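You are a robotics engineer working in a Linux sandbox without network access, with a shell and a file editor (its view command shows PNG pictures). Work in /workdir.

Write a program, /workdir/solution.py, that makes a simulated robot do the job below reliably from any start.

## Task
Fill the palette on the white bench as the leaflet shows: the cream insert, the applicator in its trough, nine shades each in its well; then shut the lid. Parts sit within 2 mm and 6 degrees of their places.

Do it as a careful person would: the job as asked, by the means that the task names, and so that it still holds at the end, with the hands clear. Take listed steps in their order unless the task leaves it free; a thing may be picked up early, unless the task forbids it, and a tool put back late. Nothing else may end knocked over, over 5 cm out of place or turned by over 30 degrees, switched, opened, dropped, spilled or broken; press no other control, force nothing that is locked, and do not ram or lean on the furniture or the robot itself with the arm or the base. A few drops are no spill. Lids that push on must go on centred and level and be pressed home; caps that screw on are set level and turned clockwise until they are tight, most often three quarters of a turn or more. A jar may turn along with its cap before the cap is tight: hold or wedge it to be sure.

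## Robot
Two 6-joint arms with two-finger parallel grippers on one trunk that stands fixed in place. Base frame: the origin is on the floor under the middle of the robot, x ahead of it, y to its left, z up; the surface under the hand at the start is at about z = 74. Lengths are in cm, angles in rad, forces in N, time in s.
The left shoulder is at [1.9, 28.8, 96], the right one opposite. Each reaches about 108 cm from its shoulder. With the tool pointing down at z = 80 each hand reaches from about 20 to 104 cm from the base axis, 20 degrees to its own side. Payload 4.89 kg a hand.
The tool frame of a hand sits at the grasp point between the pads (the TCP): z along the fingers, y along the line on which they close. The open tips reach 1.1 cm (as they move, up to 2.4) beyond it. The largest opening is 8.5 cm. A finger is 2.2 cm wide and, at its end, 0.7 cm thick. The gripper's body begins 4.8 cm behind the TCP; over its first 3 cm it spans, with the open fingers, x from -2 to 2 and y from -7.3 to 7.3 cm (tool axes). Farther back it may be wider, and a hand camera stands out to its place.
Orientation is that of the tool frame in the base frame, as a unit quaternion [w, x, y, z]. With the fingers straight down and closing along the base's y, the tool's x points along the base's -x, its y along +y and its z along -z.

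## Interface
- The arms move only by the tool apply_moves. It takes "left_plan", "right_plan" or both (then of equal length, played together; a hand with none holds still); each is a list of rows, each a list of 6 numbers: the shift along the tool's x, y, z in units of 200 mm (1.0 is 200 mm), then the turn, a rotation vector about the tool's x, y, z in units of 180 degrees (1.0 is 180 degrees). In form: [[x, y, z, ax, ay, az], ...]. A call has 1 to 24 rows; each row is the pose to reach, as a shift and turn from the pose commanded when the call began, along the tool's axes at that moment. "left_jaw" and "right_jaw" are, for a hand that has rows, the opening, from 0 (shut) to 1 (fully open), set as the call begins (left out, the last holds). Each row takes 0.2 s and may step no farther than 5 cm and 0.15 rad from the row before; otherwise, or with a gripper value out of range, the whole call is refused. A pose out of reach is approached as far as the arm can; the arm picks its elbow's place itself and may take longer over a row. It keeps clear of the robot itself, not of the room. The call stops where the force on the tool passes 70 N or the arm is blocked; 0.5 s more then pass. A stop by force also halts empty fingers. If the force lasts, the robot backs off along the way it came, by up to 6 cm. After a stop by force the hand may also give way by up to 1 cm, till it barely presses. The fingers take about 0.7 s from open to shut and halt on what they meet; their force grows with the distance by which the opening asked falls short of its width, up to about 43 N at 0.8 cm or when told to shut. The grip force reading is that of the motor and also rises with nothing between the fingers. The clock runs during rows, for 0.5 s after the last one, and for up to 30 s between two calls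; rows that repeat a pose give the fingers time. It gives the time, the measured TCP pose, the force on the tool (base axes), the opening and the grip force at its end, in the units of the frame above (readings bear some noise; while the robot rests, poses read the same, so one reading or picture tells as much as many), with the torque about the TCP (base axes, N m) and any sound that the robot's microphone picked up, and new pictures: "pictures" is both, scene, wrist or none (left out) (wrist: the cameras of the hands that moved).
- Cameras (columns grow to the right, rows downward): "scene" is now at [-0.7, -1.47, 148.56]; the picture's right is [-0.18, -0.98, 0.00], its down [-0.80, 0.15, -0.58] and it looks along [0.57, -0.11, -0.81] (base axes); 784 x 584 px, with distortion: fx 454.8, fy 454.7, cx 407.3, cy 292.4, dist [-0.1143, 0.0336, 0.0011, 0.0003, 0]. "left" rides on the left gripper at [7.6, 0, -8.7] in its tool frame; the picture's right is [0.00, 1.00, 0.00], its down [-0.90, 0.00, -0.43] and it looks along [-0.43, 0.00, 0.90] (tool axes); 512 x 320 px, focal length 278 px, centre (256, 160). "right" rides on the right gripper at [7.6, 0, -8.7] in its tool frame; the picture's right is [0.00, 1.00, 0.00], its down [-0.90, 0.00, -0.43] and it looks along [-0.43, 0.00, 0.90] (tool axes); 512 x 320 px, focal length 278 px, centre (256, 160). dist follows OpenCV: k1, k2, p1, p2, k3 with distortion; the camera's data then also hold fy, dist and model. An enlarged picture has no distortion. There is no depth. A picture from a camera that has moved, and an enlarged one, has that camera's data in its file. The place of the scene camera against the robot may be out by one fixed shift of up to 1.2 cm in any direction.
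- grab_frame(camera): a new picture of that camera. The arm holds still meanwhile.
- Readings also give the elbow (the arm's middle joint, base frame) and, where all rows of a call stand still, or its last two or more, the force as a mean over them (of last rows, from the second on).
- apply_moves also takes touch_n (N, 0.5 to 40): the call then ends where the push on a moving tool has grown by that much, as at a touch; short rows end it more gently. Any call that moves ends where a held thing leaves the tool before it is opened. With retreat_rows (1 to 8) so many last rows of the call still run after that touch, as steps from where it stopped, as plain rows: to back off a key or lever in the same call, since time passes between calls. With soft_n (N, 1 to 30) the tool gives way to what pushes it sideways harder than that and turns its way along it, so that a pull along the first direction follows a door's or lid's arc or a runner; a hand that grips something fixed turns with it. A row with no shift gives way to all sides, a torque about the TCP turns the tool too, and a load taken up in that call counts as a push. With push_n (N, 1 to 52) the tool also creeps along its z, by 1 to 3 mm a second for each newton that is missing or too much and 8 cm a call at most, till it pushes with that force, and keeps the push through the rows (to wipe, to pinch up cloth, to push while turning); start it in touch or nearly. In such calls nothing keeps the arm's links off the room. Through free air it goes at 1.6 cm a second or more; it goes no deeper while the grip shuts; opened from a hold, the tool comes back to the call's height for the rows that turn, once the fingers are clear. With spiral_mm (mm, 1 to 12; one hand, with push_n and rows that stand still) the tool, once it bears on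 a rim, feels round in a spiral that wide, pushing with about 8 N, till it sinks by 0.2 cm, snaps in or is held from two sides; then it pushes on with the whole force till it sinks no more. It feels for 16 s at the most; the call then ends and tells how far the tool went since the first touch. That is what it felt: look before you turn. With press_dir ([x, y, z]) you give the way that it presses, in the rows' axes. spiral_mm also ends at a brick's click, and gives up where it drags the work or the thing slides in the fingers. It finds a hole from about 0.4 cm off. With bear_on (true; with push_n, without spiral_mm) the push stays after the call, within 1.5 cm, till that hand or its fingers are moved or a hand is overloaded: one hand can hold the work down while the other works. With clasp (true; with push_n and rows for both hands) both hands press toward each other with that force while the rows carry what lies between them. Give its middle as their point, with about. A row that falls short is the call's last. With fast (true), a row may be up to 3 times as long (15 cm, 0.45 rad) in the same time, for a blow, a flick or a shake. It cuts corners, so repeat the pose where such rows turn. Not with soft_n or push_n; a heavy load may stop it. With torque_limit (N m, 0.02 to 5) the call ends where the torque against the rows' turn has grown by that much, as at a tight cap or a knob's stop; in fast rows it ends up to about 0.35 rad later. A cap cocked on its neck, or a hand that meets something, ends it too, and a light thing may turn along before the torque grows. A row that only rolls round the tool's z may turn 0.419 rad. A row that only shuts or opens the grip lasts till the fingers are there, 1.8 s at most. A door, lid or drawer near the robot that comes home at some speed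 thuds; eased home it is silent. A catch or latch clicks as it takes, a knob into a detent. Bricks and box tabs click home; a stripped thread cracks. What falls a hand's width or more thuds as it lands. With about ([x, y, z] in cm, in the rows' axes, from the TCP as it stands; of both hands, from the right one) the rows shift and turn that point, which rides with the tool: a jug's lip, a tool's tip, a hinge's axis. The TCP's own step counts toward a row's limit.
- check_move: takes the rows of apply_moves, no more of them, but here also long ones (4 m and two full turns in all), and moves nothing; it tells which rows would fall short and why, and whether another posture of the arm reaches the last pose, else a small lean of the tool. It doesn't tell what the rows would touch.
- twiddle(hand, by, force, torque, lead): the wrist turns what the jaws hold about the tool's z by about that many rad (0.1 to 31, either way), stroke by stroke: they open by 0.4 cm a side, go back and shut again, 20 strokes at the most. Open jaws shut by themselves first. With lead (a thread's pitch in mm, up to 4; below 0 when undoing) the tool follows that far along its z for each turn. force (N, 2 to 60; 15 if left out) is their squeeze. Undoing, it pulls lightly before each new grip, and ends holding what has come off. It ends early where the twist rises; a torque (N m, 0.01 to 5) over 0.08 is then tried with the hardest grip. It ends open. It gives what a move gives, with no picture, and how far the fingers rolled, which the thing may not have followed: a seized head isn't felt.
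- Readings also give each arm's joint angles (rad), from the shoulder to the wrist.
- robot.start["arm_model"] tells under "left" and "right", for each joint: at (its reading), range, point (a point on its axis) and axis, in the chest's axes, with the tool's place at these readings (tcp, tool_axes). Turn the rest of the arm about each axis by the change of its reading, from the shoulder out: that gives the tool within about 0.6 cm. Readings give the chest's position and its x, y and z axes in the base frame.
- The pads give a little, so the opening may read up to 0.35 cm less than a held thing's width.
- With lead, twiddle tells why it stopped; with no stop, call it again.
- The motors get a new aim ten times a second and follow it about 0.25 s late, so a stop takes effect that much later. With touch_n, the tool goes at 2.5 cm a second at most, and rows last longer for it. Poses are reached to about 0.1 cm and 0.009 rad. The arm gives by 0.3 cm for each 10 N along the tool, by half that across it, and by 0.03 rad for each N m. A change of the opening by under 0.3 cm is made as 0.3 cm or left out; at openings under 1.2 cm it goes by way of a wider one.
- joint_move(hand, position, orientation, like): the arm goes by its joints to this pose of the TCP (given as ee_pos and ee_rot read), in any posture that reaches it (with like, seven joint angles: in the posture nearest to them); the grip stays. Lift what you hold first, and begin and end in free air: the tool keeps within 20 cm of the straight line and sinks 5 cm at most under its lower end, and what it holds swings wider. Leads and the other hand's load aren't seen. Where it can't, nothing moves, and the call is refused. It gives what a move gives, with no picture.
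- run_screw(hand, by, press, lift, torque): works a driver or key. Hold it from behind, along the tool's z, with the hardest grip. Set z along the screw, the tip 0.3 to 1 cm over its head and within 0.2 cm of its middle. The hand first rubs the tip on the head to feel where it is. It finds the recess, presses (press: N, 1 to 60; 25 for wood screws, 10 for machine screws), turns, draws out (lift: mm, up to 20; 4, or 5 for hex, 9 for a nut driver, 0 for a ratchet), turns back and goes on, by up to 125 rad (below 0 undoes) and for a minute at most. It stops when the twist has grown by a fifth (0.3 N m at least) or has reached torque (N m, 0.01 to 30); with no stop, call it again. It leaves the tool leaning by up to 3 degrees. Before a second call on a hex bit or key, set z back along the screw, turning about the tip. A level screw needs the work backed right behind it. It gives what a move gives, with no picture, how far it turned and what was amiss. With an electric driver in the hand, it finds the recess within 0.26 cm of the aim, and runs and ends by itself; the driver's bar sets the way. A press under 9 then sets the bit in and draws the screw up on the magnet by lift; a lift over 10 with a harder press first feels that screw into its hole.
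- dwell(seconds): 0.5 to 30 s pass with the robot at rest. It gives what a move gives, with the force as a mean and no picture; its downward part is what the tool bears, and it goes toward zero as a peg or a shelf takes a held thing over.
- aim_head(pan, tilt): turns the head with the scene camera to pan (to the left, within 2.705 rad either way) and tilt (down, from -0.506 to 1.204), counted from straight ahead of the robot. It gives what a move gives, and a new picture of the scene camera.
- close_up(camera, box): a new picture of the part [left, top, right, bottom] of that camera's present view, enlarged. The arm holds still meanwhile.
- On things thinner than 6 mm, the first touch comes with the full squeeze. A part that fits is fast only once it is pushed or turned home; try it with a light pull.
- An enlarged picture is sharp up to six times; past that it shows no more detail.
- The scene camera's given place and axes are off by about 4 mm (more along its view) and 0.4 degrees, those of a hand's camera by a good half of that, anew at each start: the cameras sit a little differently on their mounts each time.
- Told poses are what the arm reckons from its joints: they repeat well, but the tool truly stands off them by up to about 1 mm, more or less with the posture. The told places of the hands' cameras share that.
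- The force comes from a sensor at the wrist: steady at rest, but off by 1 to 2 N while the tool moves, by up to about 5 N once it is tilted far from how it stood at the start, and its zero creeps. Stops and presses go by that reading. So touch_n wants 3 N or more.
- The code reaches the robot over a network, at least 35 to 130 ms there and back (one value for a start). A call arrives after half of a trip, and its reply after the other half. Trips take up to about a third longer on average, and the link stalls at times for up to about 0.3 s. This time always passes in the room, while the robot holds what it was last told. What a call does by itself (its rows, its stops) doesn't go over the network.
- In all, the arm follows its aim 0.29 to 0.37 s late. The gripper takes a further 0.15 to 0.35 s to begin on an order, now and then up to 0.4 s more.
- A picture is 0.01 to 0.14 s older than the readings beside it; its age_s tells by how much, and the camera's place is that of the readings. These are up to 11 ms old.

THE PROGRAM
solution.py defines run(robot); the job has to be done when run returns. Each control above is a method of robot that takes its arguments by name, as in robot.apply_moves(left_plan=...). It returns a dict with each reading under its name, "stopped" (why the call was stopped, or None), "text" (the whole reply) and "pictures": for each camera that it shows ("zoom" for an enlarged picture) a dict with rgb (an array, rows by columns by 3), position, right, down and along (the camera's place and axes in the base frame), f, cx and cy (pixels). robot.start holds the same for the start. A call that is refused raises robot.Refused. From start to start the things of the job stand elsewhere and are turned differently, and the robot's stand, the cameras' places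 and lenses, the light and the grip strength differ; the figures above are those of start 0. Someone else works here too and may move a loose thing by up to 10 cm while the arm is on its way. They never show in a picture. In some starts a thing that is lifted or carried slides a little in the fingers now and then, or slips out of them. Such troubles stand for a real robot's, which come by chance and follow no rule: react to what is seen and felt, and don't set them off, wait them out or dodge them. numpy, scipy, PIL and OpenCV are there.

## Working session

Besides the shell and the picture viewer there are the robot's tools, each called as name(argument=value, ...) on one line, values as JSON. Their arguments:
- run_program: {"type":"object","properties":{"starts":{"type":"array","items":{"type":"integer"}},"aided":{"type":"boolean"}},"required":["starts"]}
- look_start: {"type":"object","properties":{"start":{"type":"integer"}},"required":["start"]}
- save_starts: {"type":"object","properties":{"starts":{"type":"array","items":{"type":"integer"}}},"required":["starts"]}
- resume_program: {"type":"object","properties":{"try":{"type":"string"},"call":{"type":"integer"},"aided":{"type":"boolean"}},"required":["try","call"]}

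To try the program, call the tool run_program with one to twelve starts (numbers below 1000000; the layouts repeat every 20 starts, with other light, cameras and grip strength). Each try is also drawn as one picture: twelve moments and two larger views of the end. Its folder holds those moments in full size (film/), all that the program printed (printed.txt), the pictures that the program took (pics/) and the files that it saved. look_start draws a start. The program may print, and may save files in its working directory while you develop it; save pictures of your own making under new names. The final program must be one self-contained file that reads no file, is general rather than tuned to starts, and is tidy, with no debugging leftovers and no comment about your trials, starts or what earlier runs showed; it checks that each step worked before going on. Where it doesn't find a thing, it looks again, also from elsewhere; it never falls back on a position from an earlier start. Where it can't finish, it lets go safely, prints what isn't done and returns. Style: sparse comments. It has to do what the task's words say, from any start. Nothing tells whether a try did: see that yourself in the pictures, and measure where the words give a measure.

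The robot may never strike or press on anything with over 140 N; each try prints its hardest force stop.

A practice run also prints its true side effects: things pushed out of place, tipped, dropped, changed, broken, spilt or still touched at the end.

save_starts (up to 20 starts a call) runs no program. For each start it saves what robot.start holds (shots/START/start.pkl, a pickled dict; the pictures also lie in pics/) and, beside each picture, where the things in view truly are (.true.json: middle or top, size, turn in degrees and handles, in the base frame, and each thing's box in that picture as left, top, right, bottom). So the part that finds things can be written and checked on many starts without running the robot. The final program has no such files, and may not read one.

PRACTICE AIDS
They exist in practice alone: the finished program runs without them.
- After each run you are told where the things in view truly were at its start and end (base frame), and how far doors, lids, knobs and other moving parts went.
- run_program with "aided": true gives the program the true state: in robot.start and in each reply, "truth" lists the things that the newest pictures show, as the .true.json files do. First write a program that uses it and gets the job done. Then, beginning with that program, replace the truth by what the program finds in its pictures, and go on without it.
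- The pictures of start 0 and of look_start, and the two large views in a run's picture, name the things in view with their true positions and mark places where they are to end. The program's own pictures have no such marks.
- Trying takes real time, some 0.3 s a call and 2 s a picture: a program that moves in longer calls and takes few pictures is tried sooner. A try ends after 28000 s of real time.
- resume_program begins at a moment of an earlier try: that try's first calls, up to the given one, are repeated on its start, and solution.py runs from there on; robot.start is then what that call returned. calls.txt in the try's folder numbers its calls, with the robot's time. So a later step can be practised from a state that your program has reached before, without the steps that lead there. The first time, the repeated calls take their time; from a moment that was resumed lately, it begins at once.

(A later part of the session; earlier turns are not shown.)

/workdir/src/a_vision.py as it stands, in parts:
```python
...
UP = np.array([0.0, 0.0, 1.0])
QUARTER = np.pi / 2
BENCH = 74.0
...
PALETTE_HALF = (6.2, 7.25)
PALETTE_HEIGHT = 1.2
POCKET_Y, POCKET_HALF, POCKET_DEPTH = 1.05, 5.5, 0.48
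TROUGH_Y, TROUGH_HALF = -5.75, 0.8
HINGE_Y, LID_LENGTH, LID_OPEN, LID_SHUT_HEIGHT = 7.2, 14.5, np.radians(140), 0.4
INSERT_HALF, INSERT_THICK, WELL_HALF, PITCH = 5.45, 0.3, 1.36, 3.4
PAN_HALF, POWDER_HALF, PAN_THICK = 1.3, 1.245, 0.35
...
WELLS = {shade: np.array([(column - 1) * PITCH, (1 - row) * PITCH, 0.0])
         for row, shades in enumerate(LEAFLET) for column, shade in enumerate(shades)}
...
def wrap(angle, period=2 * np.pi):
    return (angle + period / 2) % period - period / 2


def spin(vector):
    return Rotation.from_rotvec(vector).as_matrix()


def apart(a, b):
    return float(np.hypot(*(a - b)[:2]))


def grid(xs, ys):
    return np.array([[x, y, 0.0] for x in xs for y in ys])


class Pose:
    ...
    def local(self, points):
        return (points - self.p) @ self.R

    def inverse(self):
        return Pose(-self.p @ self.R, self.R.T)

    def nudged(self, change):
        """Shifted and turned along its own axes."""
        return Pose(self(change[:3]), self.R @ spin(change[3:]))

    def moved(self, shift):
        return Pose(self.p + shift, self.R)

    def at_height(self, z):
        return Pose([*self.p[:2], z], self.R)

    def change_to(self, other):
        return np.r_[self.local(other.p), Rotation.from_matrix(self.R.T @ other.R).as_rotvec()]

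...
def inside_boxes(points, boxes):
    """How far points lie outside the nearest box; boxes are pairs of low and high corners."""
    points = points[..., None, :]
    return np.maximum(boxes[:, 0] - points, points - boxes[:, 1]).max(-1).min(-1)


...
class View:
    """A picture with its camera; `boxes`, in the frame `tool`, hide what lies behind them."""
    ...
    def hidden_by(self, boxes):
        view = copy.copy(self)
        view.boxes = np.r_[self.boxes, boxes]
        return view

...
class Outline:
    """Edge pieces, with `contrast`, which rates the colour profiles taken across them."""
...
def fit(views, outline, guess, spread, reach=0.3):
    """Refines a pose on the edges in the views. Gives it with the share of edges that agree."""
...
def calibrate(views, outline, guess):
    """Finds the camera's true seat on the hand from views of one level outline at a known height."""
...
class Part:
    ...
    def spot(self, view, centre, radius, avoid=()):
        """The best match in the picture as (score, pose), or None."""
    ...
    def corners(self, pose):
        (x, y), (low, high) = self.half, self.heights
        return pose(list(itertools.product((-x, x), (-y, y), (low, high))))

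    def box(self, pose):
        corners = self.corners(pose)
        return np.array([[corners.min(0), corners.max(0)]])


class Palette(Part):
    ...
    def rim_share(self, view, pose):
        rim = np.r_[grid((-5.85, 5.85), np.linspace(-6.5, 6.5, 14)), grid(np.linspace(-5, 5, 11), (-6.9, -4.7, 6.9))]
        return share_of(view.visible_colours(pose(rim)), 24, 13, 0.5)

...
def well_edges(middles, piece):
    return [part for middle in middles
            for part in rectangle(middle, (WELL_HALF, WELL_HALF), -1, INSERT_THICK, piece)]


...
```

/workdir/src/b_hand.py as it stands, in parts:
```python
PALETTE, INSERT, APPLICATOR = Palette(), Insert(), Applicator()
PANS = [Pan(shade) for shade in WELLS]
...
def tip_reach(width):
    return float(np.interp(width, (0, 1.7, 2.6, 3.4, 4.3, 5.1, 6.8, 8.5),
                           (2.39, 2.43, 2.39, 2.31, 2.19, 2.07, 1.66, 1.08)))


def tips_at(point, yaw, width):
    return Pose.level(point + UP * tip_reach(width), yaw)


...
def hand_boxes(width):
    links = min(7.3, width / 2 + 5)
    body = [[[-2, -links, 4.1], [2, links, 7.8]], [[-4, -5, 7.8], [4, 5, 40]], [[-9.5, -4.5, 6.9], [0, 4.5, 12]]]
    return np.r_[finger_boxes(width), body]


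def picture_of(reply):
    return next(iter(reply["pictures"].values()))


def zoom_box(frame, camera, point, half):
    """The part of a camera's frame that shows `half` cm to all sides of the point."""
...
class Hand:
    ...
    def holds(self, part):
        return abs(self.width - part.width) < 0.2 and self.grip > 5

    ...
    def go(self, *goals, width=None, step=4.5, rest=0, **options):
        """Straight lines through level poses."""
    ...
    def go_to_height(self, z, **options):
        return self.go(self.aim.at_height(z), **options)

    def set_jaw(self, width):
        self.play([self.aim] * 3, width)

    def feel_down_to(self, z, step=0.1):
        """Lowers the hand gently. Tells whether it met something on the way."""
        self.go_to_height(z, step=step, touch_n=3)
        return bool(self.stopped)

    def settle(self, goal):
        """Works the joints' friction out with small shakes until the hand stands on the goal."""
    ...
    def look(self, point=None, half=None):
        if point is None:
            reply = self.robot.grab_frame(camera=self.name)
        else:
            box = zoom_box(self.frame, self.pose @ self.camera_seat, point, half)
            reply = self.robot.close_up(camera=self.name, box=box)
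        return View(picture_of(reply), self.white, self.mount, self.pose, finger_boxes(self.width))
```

View /workdir/pics/m.png

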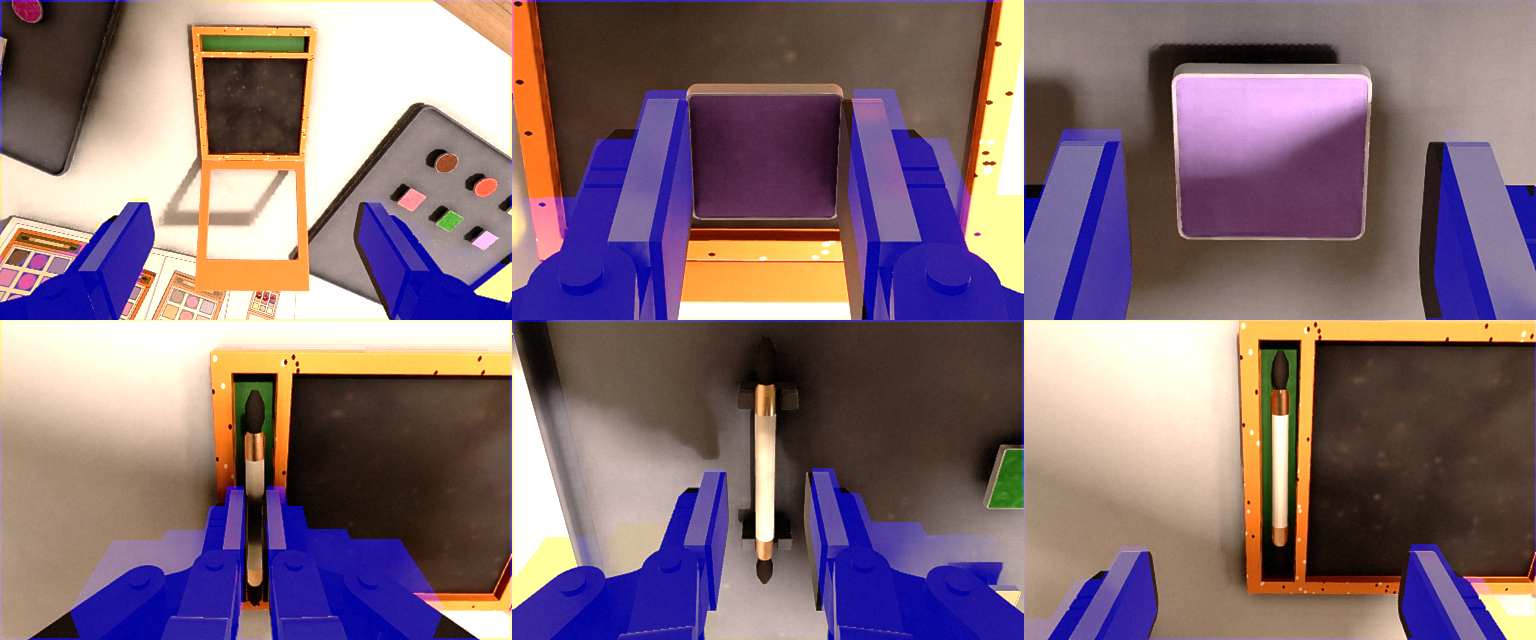

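```bash
cd /workdir && cat > src/c_job.py <<'E'


# ---------------------------------------------------------------- the job

GRIP_DEPTH = 0.55
CARRY_HEIGHT = 1.9
SAFE_HEIGHT = 13.5
LEVEL = (0.3, 0.3, 0.3, 0.002, 0.002, 0.05)
FREE = (0.3, 0.3, 0.6, 0.2, 0.2, 0.1)
LOOKALIKES = {"peach": "cocoa", "cocoa": "peach"}


class Stuck(Exception):
    """The job can't go on."""


def yaws_like(yaw, period):
    """The wrist's turns that match a yaw, those with the camera toward the robot first."""
    period = period or np.pi / 12
    return sorted((y for y in wrap(yaw, period) + period * np.arange(-12, 13) if abs(y) < 2.2), key=abs)


def lid_edge(angle, length=LID_LENGTH):
    return np.array([0.0, HINGE_Y - length * np.cos(angle), length * np.sin(angle)])


OPEN_LID = np.array([lid_edge(LID_OPEN, length) + [x, 0, 0] for length in np.linspace(0.5, LID_LENGTH, 15)
                     for x in np.linspace(-PALETTE_HALF[0], PALETTE_HALF[0], 13)])


def lid_gap(palette, poses, boxes):
    lid = palette(OPEN_LID)
    return min(inside_boxes(pose.local(lid), boxes).min() for pose in poses)


def between(start, goal):
    count = int(max(np.linalg.norm(goal.p - start.p), 6 * abs(goal.yaw - start.yaw))) + 2
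    return [Pose.level(place, yaw) for place, yaw in
            zip(np.linspace(start.p, goal.p, count), np.linspace(start.yaw, goal.yaw, count))]


class Job:
    def __init__(self, robot):
        self.robot = robot
        self.hands = [Hand(robot, name, robot.start) for name in ("left", "right")]
        self.seen, self.false_leads = {}, []
        self.home = None
        self.left_to_do = [INSERT, APPLICATOR, *PANS]

    @property
    def palette(self):
        return self.seen["palette"]

    @property
    def safe(self):
        """The height of the grasp point at which the fingers pass over the open lid."""
        return self.palette.p[2] + SAFE_HEIGHT

    def place_of(self, hand, part):
        """Where a part's top, or the applicator's axis, is to end."""
        if part is APPLICATOR:
            offset = [0, TROUGH_Y, -0.5]
        else:
            offset = WELLS.get(part.name, 0) + np.array([0, POCKET_Y, -POCKET_DEPTH - part.heights[0]])
        return self.palette.at_height(hand.rim) @ Pose.level(offset, 0)

    # ------------------------------------------------------------ getting about

    def park(self, hand):
        if not hand.parked:
            if self.home is not None and hand.aim.p[2] < self.safe - 0.5:
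                hand.go_to_height(self.safe)
            hand.go(Pose.level([min(hand.aim.p[0], 65), hand.aim.p[1], BENCH + 34], hand.aim.yaw),
                    Pose.level([55, 45 * hand.side, BENCH + 40], 0))
            hand.parked = True

    def hand_for(self, point):
        hand, other = self.hands if point[1] > self.palette.p[1] + 2 else self.hands[::-1]
        self.park(other)
        if hand.rim is None:
            self.prepare(hand)
        return hand

    def fly(self, hand, goal, **options):
        """Over the lid to a pose, with a straight way up and down."""
        path = [hand.aim.at_height(self.safe)] if hand.aim.p[2] < self.safe - 0.5 else []
        if goal.p[2] < self.safe:
            path.append(goal.at_height(self.safe))
        return hand.go(*path, goal, rest=1, **options)

    def look_down(self, hand, point, yaw, half=None, height=0.0, past=3.0, **options):
        stand = Pose.level([*point[:2], self.safe + height], yaw)
        self.fly(hand, stand.nudged(np.r_[past, 0, 0, 0, 0, 0]), **options)
        return hand.look(point, half) if half else hand.look()

    def route(self, hand, goal, boxes):
        """The lowest short way to the goal that keeps clear of the lid."""
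        start = hand.aim
        margin = min(1.2, lid_gap(self.palette, (start, goal), boxes) - 0.15)

        def clear(path):
            return all(lid_gap(self.palette, between(a, b), boxes) > margin for a, b in zip([start] + path, path))

        if clear([goal]):
            return [goal]
        level = max(start.p[2], goal.p[2])
        around = self.palette(grid(np.arange(-18, 19, 3), np.arange(-3, 31, 3)))
        stops = [np.array([*p[:2], level + rise]) for p in around for rise in (0, 3, 6)
                 if np.hypot(*p[:2]) > 33 and p[0] < max(start.p[0], goal.p[0]) + 6]
        stops.sort(key=lambda p: apart(p, start.p) + apart(p, goal.p) + 6 * (p[2] - level))
        for stop in stops:
            for yaw in (start.yaw, goal.yaw):
                if clear([Pose.level(stop, yaw), goal]):
                    return [Pose.level(stop, yaw), goal]
        return [start.at_height(self.safe + 1), goal.at_height(self.safe + 1), goal]

    def carry(self, hand, part, held, goal):
        boxes = np.r_[hand_boxes(hand.width), part.box(held)]
        for stop in self.route(hand, goal, boxes):
            if not hand.go(stop, step=3, rest=1) or not hand.holds(part):
                return False
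        return True

    # ------------------------------------------------------------ finding things

    def avoided(self, part):
        others = [self.seen[name].p for name in self.seen if name == LOOKALIKES.get(part.name)]
        return others + [place for name, place in self.false_leads if name == part.name]

    def best_match(self, part, searches):
        matches = [match for view, centre, radius in searches
                   if (match := part.spot(view, centre, radius, self.avoided(part)))]
        last = self.seen.get(part.name)
        if matches:
            _, self.seen[part.name] = max(
                matches, key=lambda match: match[0] - (apart(match[1].p, last.p) / 150 if last else 0))
        return bool(matches)

    def survey(self, parts, pan=0.0):
        """Looks over the bench with the head camera."""
        for hand in self.hands:
            self.park(hand)
        frame = View(picture_of(self.robot.aim_head(pan=pan, tilt=0.92)))
        searches = []
        for y in (36, 0, -36):
            centre = np.array([57, y, BENCH + 1.4])
            reply = self.robot.close_up(camera="scene", box=zoom_box(frame, frame.camera, centre, 26))
            searches.append((View(picture_of(reply), frame.white), centre, 27))
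        return all([self.best_match(part, searches) for part in parts])

    def sweep(self, part):
        """Looks over the bench with the hands' cameras, from above the leaflet's height."""
        searches = []
        for hand, other in (self.hands, self.hands[::-1]):
            self.park(other)
            for x, y in itertools.product((40, 58, 74), (6, 34)):
                centre = np.array([x, y * hand.side, BENCH + 1.0])
                hand.go(Pose.level([x - 3, centre[1], BENCH + 33], 0), rest=1)
                searches.append((hand.look(centre, 16), centre, 16))
        return self.best_match(part, searches)

    def search(self, part, hand=None):
        """Looks for a part from several sides of where it was, then all over the bench."""
        if part.name in self.seen and hand:
            centre = np.array([*self.seen[part.name].p[:2], BENCH + 1.0])
            for yaw, past in ((0, -3), (1.5, -3), (-1.5, -3), (0, -10)):
                view = self.look_down(hand, centre, yaw, 14, height=9, past=past)
                if self.best_match(part, [(view, centre, 13)]):
                    return
        if not (self.survey([part]) or self.sweep(part) or self.survey([part], 0.4) or self.survey([part], -0.4)):
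            raise Stuck(f"the {part.name} is nowhere to be seen")

    def measure_palette(self, hand):
        for _ in range(4):
            guess = self.palette.at_height(hand.rim or BENCH + PALETTE_HEIGHT)
            view = self.look_down(hand, guess.p, yaws_like(guess.yaw, QUARTER)[0], past=-2)
            match = PALETTE.spot(view, guess.p, 12)
            if match and apart(match[1].p, guess.p) > 3:
                self.seen["palette"] = match[1]
            elif match:
                depth = 0.03 if hand.rim else 0.4
                pose, share = fit([view], PALETTE.outline, match[1], (0.3, 0.3, depth, 0.002, 0.002, 0.05), 0.5)
                if share > 0.6:
                    self.seen["palette"] = Pose.level([*pose.p[:2], guess.p[2]], pose.yaw)
                    return view
            else:
                self.search(PALETTE, hand)
        raise Stuck("the palette can't be measured")

    def touch_front(self, hand, height):
        """Sets the fingertips on the palette's front wall, or on the lid over it. Gives their height."""
        yaw = yaws_like(self.palette.yaw + QUARTER, np.pi)[0]
        above = tips_at(self.palette([0, TROUGH_Y, height + 0.9]), yaw, 2.6)
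        self.fly(hand, above, width=2.6)
        return hand.tips if hand.feel_down_to(above.p[2] - 1.8) else None

    def prepare(self, hand):
        """Feels the rim's height and learns, from views of the palette, how the camera sits on the hand."""
        for _ in range(3):
            first = self.measure_palette(hand)
            hand.white = first.white
            rim = self.touch_front(hand, 0.0)
            if rim is None:
                continue
            centre = self.palette.at_height(rim).p
            hand.go(hand.aim.moved(4 * UP))
            hand.go(Pose.level(centre + 7 * UP, yaws_like(self.palette.yaw, QUARTER)[0]), rest=1)
            views = [first, hand.look()] + [self.look_down(hand, centre, yaw, 10, past=-1) for yaw in (1.4, -1.4)]
            matches = [PALETTE.spot(view, centre, 2) for view in views]
            if all(matches):
                mount, pose, share = calibrate([(view, match[1]) for view, match in zip(views, matches)],
                                               PALETTE.outline, self.palette.at_height(rim))
                if share > 0.75:
                    hand.mount, hand.rim, self.seen["palette"] = mount, rim, pose
                    return
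        raise Stuck(f"the {hand.name} camera can't be checked against the palette")

    # ------------------------------------------------------------ picking up

    def grip_yaw(self, part, pose, palette):
        """The wrist's turn for a grip that keeps clear of the lid, or None."""
        boxes = hand_boxes(part.opening)
        yaws = yaws_like(pose.yaw, part.period)
        if pose.tilt > 0.15 and part in PANS:
            downhill = np.arctan2(pose.R[1, 2], pose.R[0, 2])
            yaws.sort(key=lambda yaw: round(abs(wrap(yaw - downhill, np.pi)), 1))
        gaps = [lid_gap(palette, [tips_at(pose.p + UP * rise, yaw, part.opening) for rise in (-GRIP_DEPTH, 2, 5)],
                        boxes) for yaw in yaws]
        return next((yaw for margin in (1.2, 0.4) for yaw, gap in zip(yaws, gaps) if gap > margin), None)

    def slide_palette(self, hand, shift):
        """Draws the palette over the bench with the fingertips on its front wall."""
        self.measure_palette(hand)
        if self.touch_front(hand, 0.0) is not None:
            hand.go(hand.aim.moved(-0.2 * UP))
            hand.go(hand.aim.moved(shift), step=0.4, rest=1)
            self.seen["palette"] = self.palette.moved(shift)
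        self.measure_palette(hand)

    def make_room(self, hand, part, pose, attempt):
        away = spin(UP * (0, 0.7, -0.7)[attempt % 3]) @ -self.palette.R[:, 1]
        needed = (d for d in np.arange(0.5, 8, 0.5)
                  if self.grip_yaw(part, pose, self.palette.moved(away * d)) is not None)
        self.slide_palette(hand, away * (next(needed, 4.0) + 0.3))

    def measure(self, part, views, guess):
        """A loose part's pose, which may be tilted, and how well it fits."""
        best = fit(views, part.outline, guess, FREE)
        if best[1] < 0.75:
            leans = [guess.nudged(np.r_[0, 0, 0, 0.35 * np.cos(a), 0.35 * np.sin(a), 0]) for a in QUARTER * np.arange(4)]
            best = max([best] + [fit(views, part.outline, lean, FREE) for lean in leans], key=lambda found: found[1])
        return best

    def pick(self, part):
        """Finds a part and grips it. Gives the hand and the part's pose in it."""
        shifts = 0
        for _ in range(8):
            if part.name not in self.seen:
                self.search(part)
            guess = self.seen[part.name]
            hand = self.hand_for(guess.p)
            yaw = self.grip_yaw(part, guess, self.palette)
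            if yaw is None:
                yaw = yaws_like(self.palette.yaw + QUARTER, 0)[0]
            size = max(part.half)
            far = self.look_down(hand, guess.p, yaw, size + 2.8, past=4 - size * 0.6, width=part.opening)
            match = part.spot(far, guess.p, 2.8, self.avoided(part))
            if not match:
                self.search(part, hand)
                continue
            pose, share = fit([far], part.outline, match[1], (0.3, 0.3, 1.0, 0.1, 0.1, 0.1))
            self.seen[part.name] = pose = pose if share > 0.5 else match[1]
            yaw = self.grip_yaw(part, pose, self.palette)
            if yaw is None:
                self.make_room(hand, part, pose, shifts)
                shifts += 1
                continue
            above = Pose.level([*pose.p[:2], max(pose.p[2], hand.rim + 0.5)], yaw)
            self.fly(hand, tips_at(above.p + 1.5 * UP, yaw, part.opening))
            pose, share = self.measure(part, [far, hand.look(pose.p, size + 1)], pose)
            if share < 0.55:
                continue
            self.seen[part.name] = pose
            held = self.grip(hand, part, pose, yaw)
            if held:
                return hand, held
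        raise Stuck(f"the {part.name} can't be picked up")

    def grip(self, hand, part, pose, yaw):
        if part.period:
            yaw += wrap(pose.yaw - yaw, part.period)
        goal = tips_at(pose.p - GRIP_DEPTH * UP, yaw, part.width)
        hand.go(goal.at_height(hand.aim.p[2]))
        hand.go(goal.moved((GRIP_DEPTH + 0.5 + 1.3 * np.sin(pose.tilt)) * UP))
        hand.feel_down_to(goal.p[2])
        if hand.tips < pose.p[2] - 0.12:
            hand.set_jaw(part.squeeze)
            if hand.holds(part):
                held = hand.pose.inverse() @ pose
                held = held.nudged(np.r_[0, 0, 0, 0, 0, -held.yaw])
                return Pose(held.p * [1, 0, 1], held.R)
            hand.set_jaw(part.opening)
        return None

    # ------------------------------------------------------------ putting in

    def in_hand(self, hand, view, part, held):
        """Measures the held part anew, for it may have slid in the fingers."""
        starts = [(0, 0)] + [(x, lean) for x in (0, -0.5, 0.5, -1, 1) for lean in (0, -0.3, 0.3) if x or lean]
        best = (None, 0.55)
        for x, lean in starts:
            start = hand.pose @ held.nudged(np.r_[x, 0, 0, 0, lean, 0])
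            best = max(best, fit([view], part.outline, start, (0.4, 0.1, 0.4, 0.01, 0.2, 0.02)), key=lambda f: f[1])
            if best[1] > 0.8:
                break
        if best[0] is None:
            return None
        pose, expected = best[0], hand.pose @ held
        change = expected.change_to(pose)
        if abs(change[2]) < 0.22 and abs(change[4]) < 0.07:
            start = expected.nudged(np.r_[change[0] + 0.7 * change[2], change[1], 0, 0, 0, 0])
            steady, share = fit([view], part.outline, start, (0.2, 0.1, 0.02, 0.005, 0.005, 0.02), 0.15)
            pose = steady if share > best[1] - 0.2 else pose
        return hand.pose.inverse() @ pose

    def find_place(self, hand, view, part, held):
        """Measures the part's place from close by. None if the palette isn't where it was."""
        boxes = part.box(held) + np.array([[-0.1], [0.1]])
        frame = hand.look().hidden_by(boxes)
        palette = self.palette.at_height(hand.rim)
        if PALETTE.rim_share(frame, palette) < 0.6:
            return None
        steady = (0.15, 0.15, 0.02, 0.001, 0.001, 0.005)
        if part not in PANS:
            pose, share = fit([frame], PALETTE.outline, palette, steady)
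            if share < 0.6:
                return None
            self.seen["palette"] = Pose.level([*pose.p[:2], hand.rim], pose.yaw)
            return self.place_of(hand, part)
        lower = PAN_THICK - INSERT_THICK
        well = Outline(well_edges([(0, 0)], 0.5), cream_ends)
        pose, share = fit([view.hidden_by(boxes)], well, self.place_of(hand, part).moved(-lower * UP), steady)
        return pose.moved(lower * UP) if share > 0.6 else None

    def stand_over(self, hand, part, held, place, yaw, height):
        """The hand's pose that has the part over its place and nothing lower than `height` over the rim."""
        yaw += wrap(place.yaw - held.yaw - yaw, part.period or QUARTER)
        middle = spin(UP * yaw) @ held(UP * sum(part.heights) / 2)
        lowest = min(-tip_reach(hand.width), part.corners(held)[:, 2].min())
        return Pose.level([*(place.p - middle)[:2], hand.rim + height - lowest], yaw)

    def put_in(self, hand, part, held):
        """Carries a part to its place and lets it go there. Gives the place, or None if the part is lost."""
        lowest = min(-tip_reach(hand.width), part.corners(held)[:, 2].min())
        hand.go_to_height(hand.rim + CARRY_HEIGHT - lowest, step=1)
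        for _ in range(6):
            if not hand.holds(part):
                return None
            place = self.place_of(hand, part)
            yaw = yaws_like(place.yaw, part.period or QUARTER)[0]
            lookout = self.stand_over(hand, part, held, place, yaw, CARRY_HEIGHT)
            if part in PANS:
                lookout = lookout.nudged(np.r_[2.0, 0, 0, 0, 0, 0])
            if not self.carry(hand, part, held, lookout):
                continue
            if part is INSERT:
                hand.go(lookout.moved(-1.2 * UP), step=1, rest=1)
            view = hand.look(hand.pose([-0.4, 0, -2.4]), max(3.0, part.half[0] * 1.1))
            held = self.in_hand(hand, view, part, held) or held
            place = self.find_place(hand, view, part, held)
            if place is None:
                self.measure_palette(hand)
                self.fly(hand, self.stand_over(hand, part, held, self.place_of(hand, part), yaw, CARRY_HEIGHT))
                continue
            goal = self.stand_over(hand, part, held, place, yaw, 0.1)
            hand.go(goal.at_height(hand.aim.p[2]))
            hand.go(goal.moved(0.6 * UP), step=1)
            if hand.feel_down_to(goal.p[2], 0.15):
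                hand.go(hand.aim.moved(UP))
                continue
            hand.settle(goal)
            if not hand.holds(part):
                return None
            now = self.in_hand(hand, hand.look(hand.pose(held.p), part.half[0] + 0.8), part, held) or held
            if np.linalg.norm(now.p - held.p) > 0.1 or abs(now.tilt - held.tilt) > 0.06:
                held = now
                hand.go(hand.aim.moved(UP))
                continue
            if part is INSERT:
                hand.feel_down_to(hand.aim.p[2] - 0.1 - POCKET_DEPTH)
            hand.set_jaw(part.width + 0.65)
            return place
        raise Stuck(f"the {part.name} can't be brought to its place")

    def check(self, hand, part, place):
        """Looks at a part from two heights. Gives its pose, or None if it isn't near its place."""
        size = max(part.half)
        hand.go_to_height(hand.rim + 2.0 + tip_reach(hand.width), rest=1)
        near = hand.look(place.p, size + 1.2)
        far = self.look_down(hand, place.p, hand.aim.yaw, size + 1.2, past=4 - size * 0.6)
        best = fit([near, far], part.outline, place, (0.2, 0.2, 0.3, 0.1, 0.1, 0.05), 0.2)
        if best[1] < 0.75 and (match := part.spot(far, place.p, 1.5)):
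            best = max(best, self.measure(part, [near, far], match[1].moved(0.15 * UP)), key=lambda found: found[1])
        return best[0] if best[1] > 0.55 else None

    @staticmethod
    def is_seated(part, pose, place):
        if part is APPLICATOR:
            return apart(pose.p, place.p) < 0.16 and pose.p[2] < place.p[2] + 0.25
        level = 0.02 if part is INSERT else 0.06
        return apart(pose.p, place.p) < 0.17 and pose.p[2] < place.p[2] + 0.16 and pose.tilt < level

    def pinch_home(self, hand, pose, place):
        """Shuts the fingers over a well, which shoves a pan that rests on its ribs until it drops in."""
        off = place.local(pose.p)[:2] - 1.3 * (place.R.T @ pose.R[:, 2])[:2]
        along_y = abs(off[1]) > abs(off[0])
        yaw = yaws_like(place.yaw + (0 if along_y else QUARTER), np.pi)[0]
        stand = Pose.level(place.p, yaw)
        x, y, _ = stand.local(pose.p)
        opening = 2 * (PAN_HALF + abs(y) + 0.45)
        self.fly(hand, tips_at(stand([x, 0, 1.2]), yaw, opening), width=opening)
        hand.feel_down_to(hand.rim + 0.03 + tip_reach(2.6))
        hand.set_jaw(2.2)
        hand.set_jaw(3.2)

    def roll_home(self, hand, pose, place):
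        """Rolls the applicator in its trough with one fingertip; the other hangs outside the palette."""
        yaw, opening = yaws_like(place.yaw, np.pi)[0], 3.4
        x, y, _ = place.local(pose.p)
        finger = np.clip(y, -0.3, 0.3)
        above = tips_at(place([x, finger - opening / 2 - 0.35, 1.2]), yaw, opening)
        self.fly(hand, above, width=opening)
        if hand.feel_down_to(above.p[2] - 1.1, 0.06):
            hand.go(hand.aim.moved(place.R @ [-x, np.clip(-2 * y, -0.35 - finger, 0.35 - finger), 0]), step=0.1, rest=1)

    def seat(self, hand, part, place):
        """Checks a part that was let go and nudges it home if need be."""
        for nudges in range(6):
            pose = self.check(hand, part, place)
            if pose is None:
                return False
            self.seen[part.name] = pose
            if self.is_seated(part, pose, place):
                return True
            if part in PANS and apart(pose.p, place.p) < 1.2 and nudges < 5:
                self.pinch_home(hand, pose, place)
            elif part is APPLICATOR and pose.p[2] < hand.rim - 0.2 and nudges < 5:
                self.roll_home(hand, pose, place)
            else:
                return False

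    def fill(self, part):
        for _ in range(6):
            hand, held = self.pick(part)
            place = self.put_in(hand, part, held)
            self.seen[part.name] = Pose.level([*hand.pose.p[:2], hand.rim], hand.pose.yaw)
            if place is None:
                hand.set_jaw(part.opening)
            elif self.seat(hand, part, place):
                self.left_to_do.remove(part)
                return
        raise Stuck(f"the {part.name} won't sit in its place")

    # ------------------------------------------------------------ the lid

    def swing_lid(self, hand):
        """Forks the fingers over the lid's edge, lifts it past upright and lets it down."""
        opening, yaw = 5.0, yaws_like(self.palette.yaw, np.pi)[0]

        def fork(degrees, side):
            angle = np.radians(degrees)
            depth = 1.6 if degrees > 45 else min(1.6, opening * np.tan(angle) - 0.3)
            return tips_at(self.palette(lid_edge(angle) - [0, side * (opening / 2 - 0.2), depth]), yaw, opening)

        self.fly(hand, fork(140, 0.6), width=opening)
        hand.go(*[fork(degrees, 1) for degrees in range(140, 79, -10)], step=1)
        hand.go(*[fork(degrees, -1) for degrees in (60, 50, 40, 30, 20, 15, 10, 6)], step=0.7)
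        hand.go(hand.aim.moved(-1.5 * self.palette.R[:, 1]), step=0.3)

    def press_lid(self, hand):
        """Presses the lid's front until it is home. Tells whether it is."""
        if self.touch_front(hand, 2.0) is None and not hand.feel_down_to(hand.aim.p[2] - 2.0):
            return False
        if hand.tips < hand.rim + LID_SHUT_HEIGHT / 2:
            return False
        for _ in range(14):
            if hand.lift > 42 or (hand.lift > 10 and hand.clicked and hand.tips < hand.rim + LID_SHUT_HEIGHT + 0.1):
                break
            hand.go(hand.aim.moved(-0.25 * UP), step=0.1, rest=1)
        hand.go(hand.aim.moved(1.5 * UP))
        return hand.feel_down_to(hand.aim.p[2] - 2.0) and abs(hand.tips - hand.rim - LID_SHUT_HEIGHT) < 0.15

    def shut_lid(self):
        for _ in range(3):
            hand = self.hand_for(self.palette(lid_edge(LID_OPEN)))
            self.measure_palette(hand)
            hand.clicked = False
            self.swing_lid(hand)
            if self.press_lid(hand):
                return
        raise Stuck("the lid won't shut")

    # ------------------------------------------------------------ the whole

    def do(self):
        self.survey([PALETTE, *self.left_to_do])
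        if "palette" not in self.seen:
            self.search(PALETTE)
        self.home = self.palette.p
        for part in list(self.left_to_do):
            self.fill(part)
        self.shut_lid()

    def let_go(self):
        for hand in self.hands:
            if hand.grip > 5 and hand.width > 0.4:
                hand.feel_down_to(BENCH + tip_reach(hand.width), 0.2)
                hand.set_jaw(hand.width + 1)
            self.park(hand)


def run(robot):
    job = Job(robot)
    try:
        job.do()
    except (Stuck, robot.Refused) as reason:
        undone = [part.name for part in job.left_to_do] + ["lid"]
        print(f"Stopped: {reason}. Not done: {', '.join(undone)}.")
    job.let_go()
E
cat > src/d_debug.py <<'E'


# ======== development only
import pickle, functools, time, traceback
np.set_printoptions(suppress=True, linewidth=200, precision=3)
LOG = []; TRUE = {}; OUT = open('trace.txt', 'w'); STATE = dict(calls=0, depth=0)
def _f(v):
    if isinstance(v, Pose): return '<%.2f %.2f %.2f y%.1f t%.3f>' % (*v.p, np.degrees(v.yaw), v.tilt)
    if isinstance(v, (Part, Hand)): return v.name
    if isinstance(v, View): return 'V%s' % getattr(v, 'n', '')
    if isinstance(v, (tuple, list)): return '(' + ' '.join(map(_f, v)) + ')'
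    if isinstance(v, (float, np.floating)): return '%.2f' % v
    if isinstance(v, np.ndarray): return str(v.round(3)) if v.size < 8 else 'arr'
    if isinstance(v, (Job, Outline)): return ''
    return str(v)
def note(*a):
    print('[%d]' % STATE['calls'] + ' ' * STATE['depth'], *map(_f, a), file=OUT, flush=True)
def _wrap(owner, name, before=False):
    raw = owner.__dict__[name] if isinstance(owner, type) else owner[name]
    static = isinstance(raw, staticmethod); fn = raw.__func__ if static else raw
    def w(*a, **k):
        if before: note('>', name, *a)
        STATE['depth'] += 1
        try: r = fn(*a, **k)
        finally: STATE['depth'] -= 1
        note('<', name, *(() if before else a), '->', r); return r
    if isinstance(owner, type): setattr(owner, name, staticmethod(w) if static else w)
    else: owner[name] = w
for n in 'fill search sweep survey prepare make_room pinch_home roll_home swing_lid'.split(): _wrap(Job, n, True)
for n in 'measure_palette touch_front grip in_hand find_place check is_seated press_lid route put_in'.split(): _wrap(Job, n)
_wrap(globals(), 'fit'); _wrap(globals(), 'calibrate'); _wrap(Hand, 'feel_down_to'); _wrap(Part, 'spot')
_init = View.__init__
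def _vinit(self, picture, white=None, mount=np.zeros(6), tool=None, boxes=None):
    _init(self, picture, white, mount, tool, boxes); self.n = len(LOG)
    LOG.append(dict(pic=dict(picture, rgb=cv2.imencode('.png', picture['rgb'])[1]), white=white, mount=mount, tool=tool and (tool.p, tool.R), boxes=boxes))
View.__init__ = _vinit
_settle = Hand.settle
def _s(self, goal):
    c = STATE['calls']; _settle(self, goal); note('settle', STATE['calls'] - c, self.pose.change_to(goal))
Hand.settle = _s
_jaw = Hand.set_jaw
def _j(self, w):
    _jaw(self, w); note('jaw', w, '->', self.width, self.grip, 'lift', self.lift, self.pose)
Hand.set_jaw = _j
class Spy:
    def __init__(s, r): s.r = r; s.start = r.start; s.Refused = r.Refused
    def __getattr__(s, n):
        def call(**k):
            r = getattr(s.r, n)(**k); STATE['calls'] += 1
            for o in r.get('truth', []): TRUE[o['name']] = o
            h = [l for l in r.get('text', '').splitlines() if 'heard' in l or 'short' in l]
            if h or (r.get('stopped') and 'touch_n' not in k): note('!!', (r.get('stopped') or '')[:110], *[x[:150] for x in h])
            return r
        return call
_run = run
def run(robot):
    try: _run(Spy(robot))
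    except Exception: print(traceback.format_exc()[-900:])
    pickle.dump(LOG, open('views.pkl', 'wb'))
E
cat > build.sh <<'E'
#!/bin/bash
# ./build.sh [extra files...]   or  ./build.sh final
cd /workdir
if [ "$1" = final ]; then cat src/a_vision.py src/b_hand.py src/c_job.py > solution.py
else cat src/a_vision.py src/b_hand.py src/c_job.py src/d_debug.py "$@" > solution.py; fi
python3 -m py_compile solution.py && wc -l solution.py
E
chmod +x build.sh; ./build.sh
```

```text
1204 solution.py
```

run_program(starts=[0])

```text
start 0: the program ran to its end; ended at 472 s after 336 calls; force stops 0; side effects: none; picture: runs/012_start0/film.png
truly, at the start (base frame, cm): papaya palette middle [48.0, -8.3, 74.6], turned -127.0 degrees; nine well insert middle [59.9, -35.1, 75.4], turned -90.0 degrees; square ivory matte pan middle [42.1, 27.3, 75.5], turned -85.0 degrees; round peach metallic pan middle [50.5, -35.1, 75.5], turned -90.0 degrees; square lemon shimmer pan middle [44.5, -28.3, 75.5], turned -90.0 degrees; square pink metallic pan middle [49.2, 14.3, 75.5], turned -85.0 degrees; round coral red matte pan middle [42.7, 20.6, 75.5], turned -85.0 degrees; square marigold satin pan middle [44.4, -41.9, 75.5], turned -90.0 degrees; square lilac matte pan middle [48.1, 27.8, 75.5], turned -85.0 degrees; round berry glitter pan middle [50.5, -28.3, 75.5], turned -90.0 degrees; round cocoa satin pan middle [43.2, 13.8, 75.5], turned -85.0 degrees; sponge applicator middle [58.3, 21.8, 75.6], turned -175.0 degrees; square lagoon matte pan middle [50.4, -41.9, 75.5], turned -90.0 degrees; square fern shimmer pan middle [48.6, 21.0, 75.5], turned -85.0 degrees; left eyeshadow tray middle [52.2, 21.3, 74.8], turned -85.0 degrees; right eyeshadow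 tray middle [54.1, -35.1, 74.6], turned -90.0 degrees
truly, at the end (base frame, cm): papaya palette middle [47.1, -8.7, 74.6], turned -124.0 degrees; nine well insert middle [48.0, -9.3, 74.9], turned -124.0 degrees; square ivory matte pan middle [52.8, -8.5, 74.9], turned 145.0 degrees; round peach metallic pan middle [50.8, -11.2, 74.9], turned -124.0 degrees; square lemon shimmer pan middle [49.0, -14.2, 74.9], turned -124.0 degrees; square pink metallic pan middle [50.0, -6.5, 74.9], turned -125.0 degrees; round coral red matte pan middle [48.0, -9.3, 74.9], turned -126.0 degrees; square marigold satin pan middle [44.5, -42.0, 75.5], turned -90.0 degrees; square lilac matte pan middle [48.1, 27.8, 75.5], turned -85.0 degrees; round berry glitter pan middle [50.4, -28.4, 75.5], turned -90.0 degrees; round cocoa satin pan middle [43.2, 13.8, 75.5], turned -85.0 degrees; sponge applicator middle [42.8, -5.3, 74.7], turned -33.0 degrees; square lagoon matte pan middle [50.5, -42.0, 75.5], turned -90.0 degrees; right eyeshadow tray middle [54.0, -35.2, 74.6], turned -90.0 degrees; round cobalt metallic pan middle [44.4, -35.2, 75.5], turned -90.0 degrees; papaya palette lid middle [57.8, -16.0, 79.7], turned to 140.0 degrees (shut 0.0, open 140.0)
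truly, parts that move: papaya palette lid turns from 0 (shut) to 140 (open) degrees: 140 at the start, 140 to 140 on the way, 140 at the end
Stopped: the coral can't be picked up. Not done: coral, marigold, lilac, berry, cocoa, lid.
```

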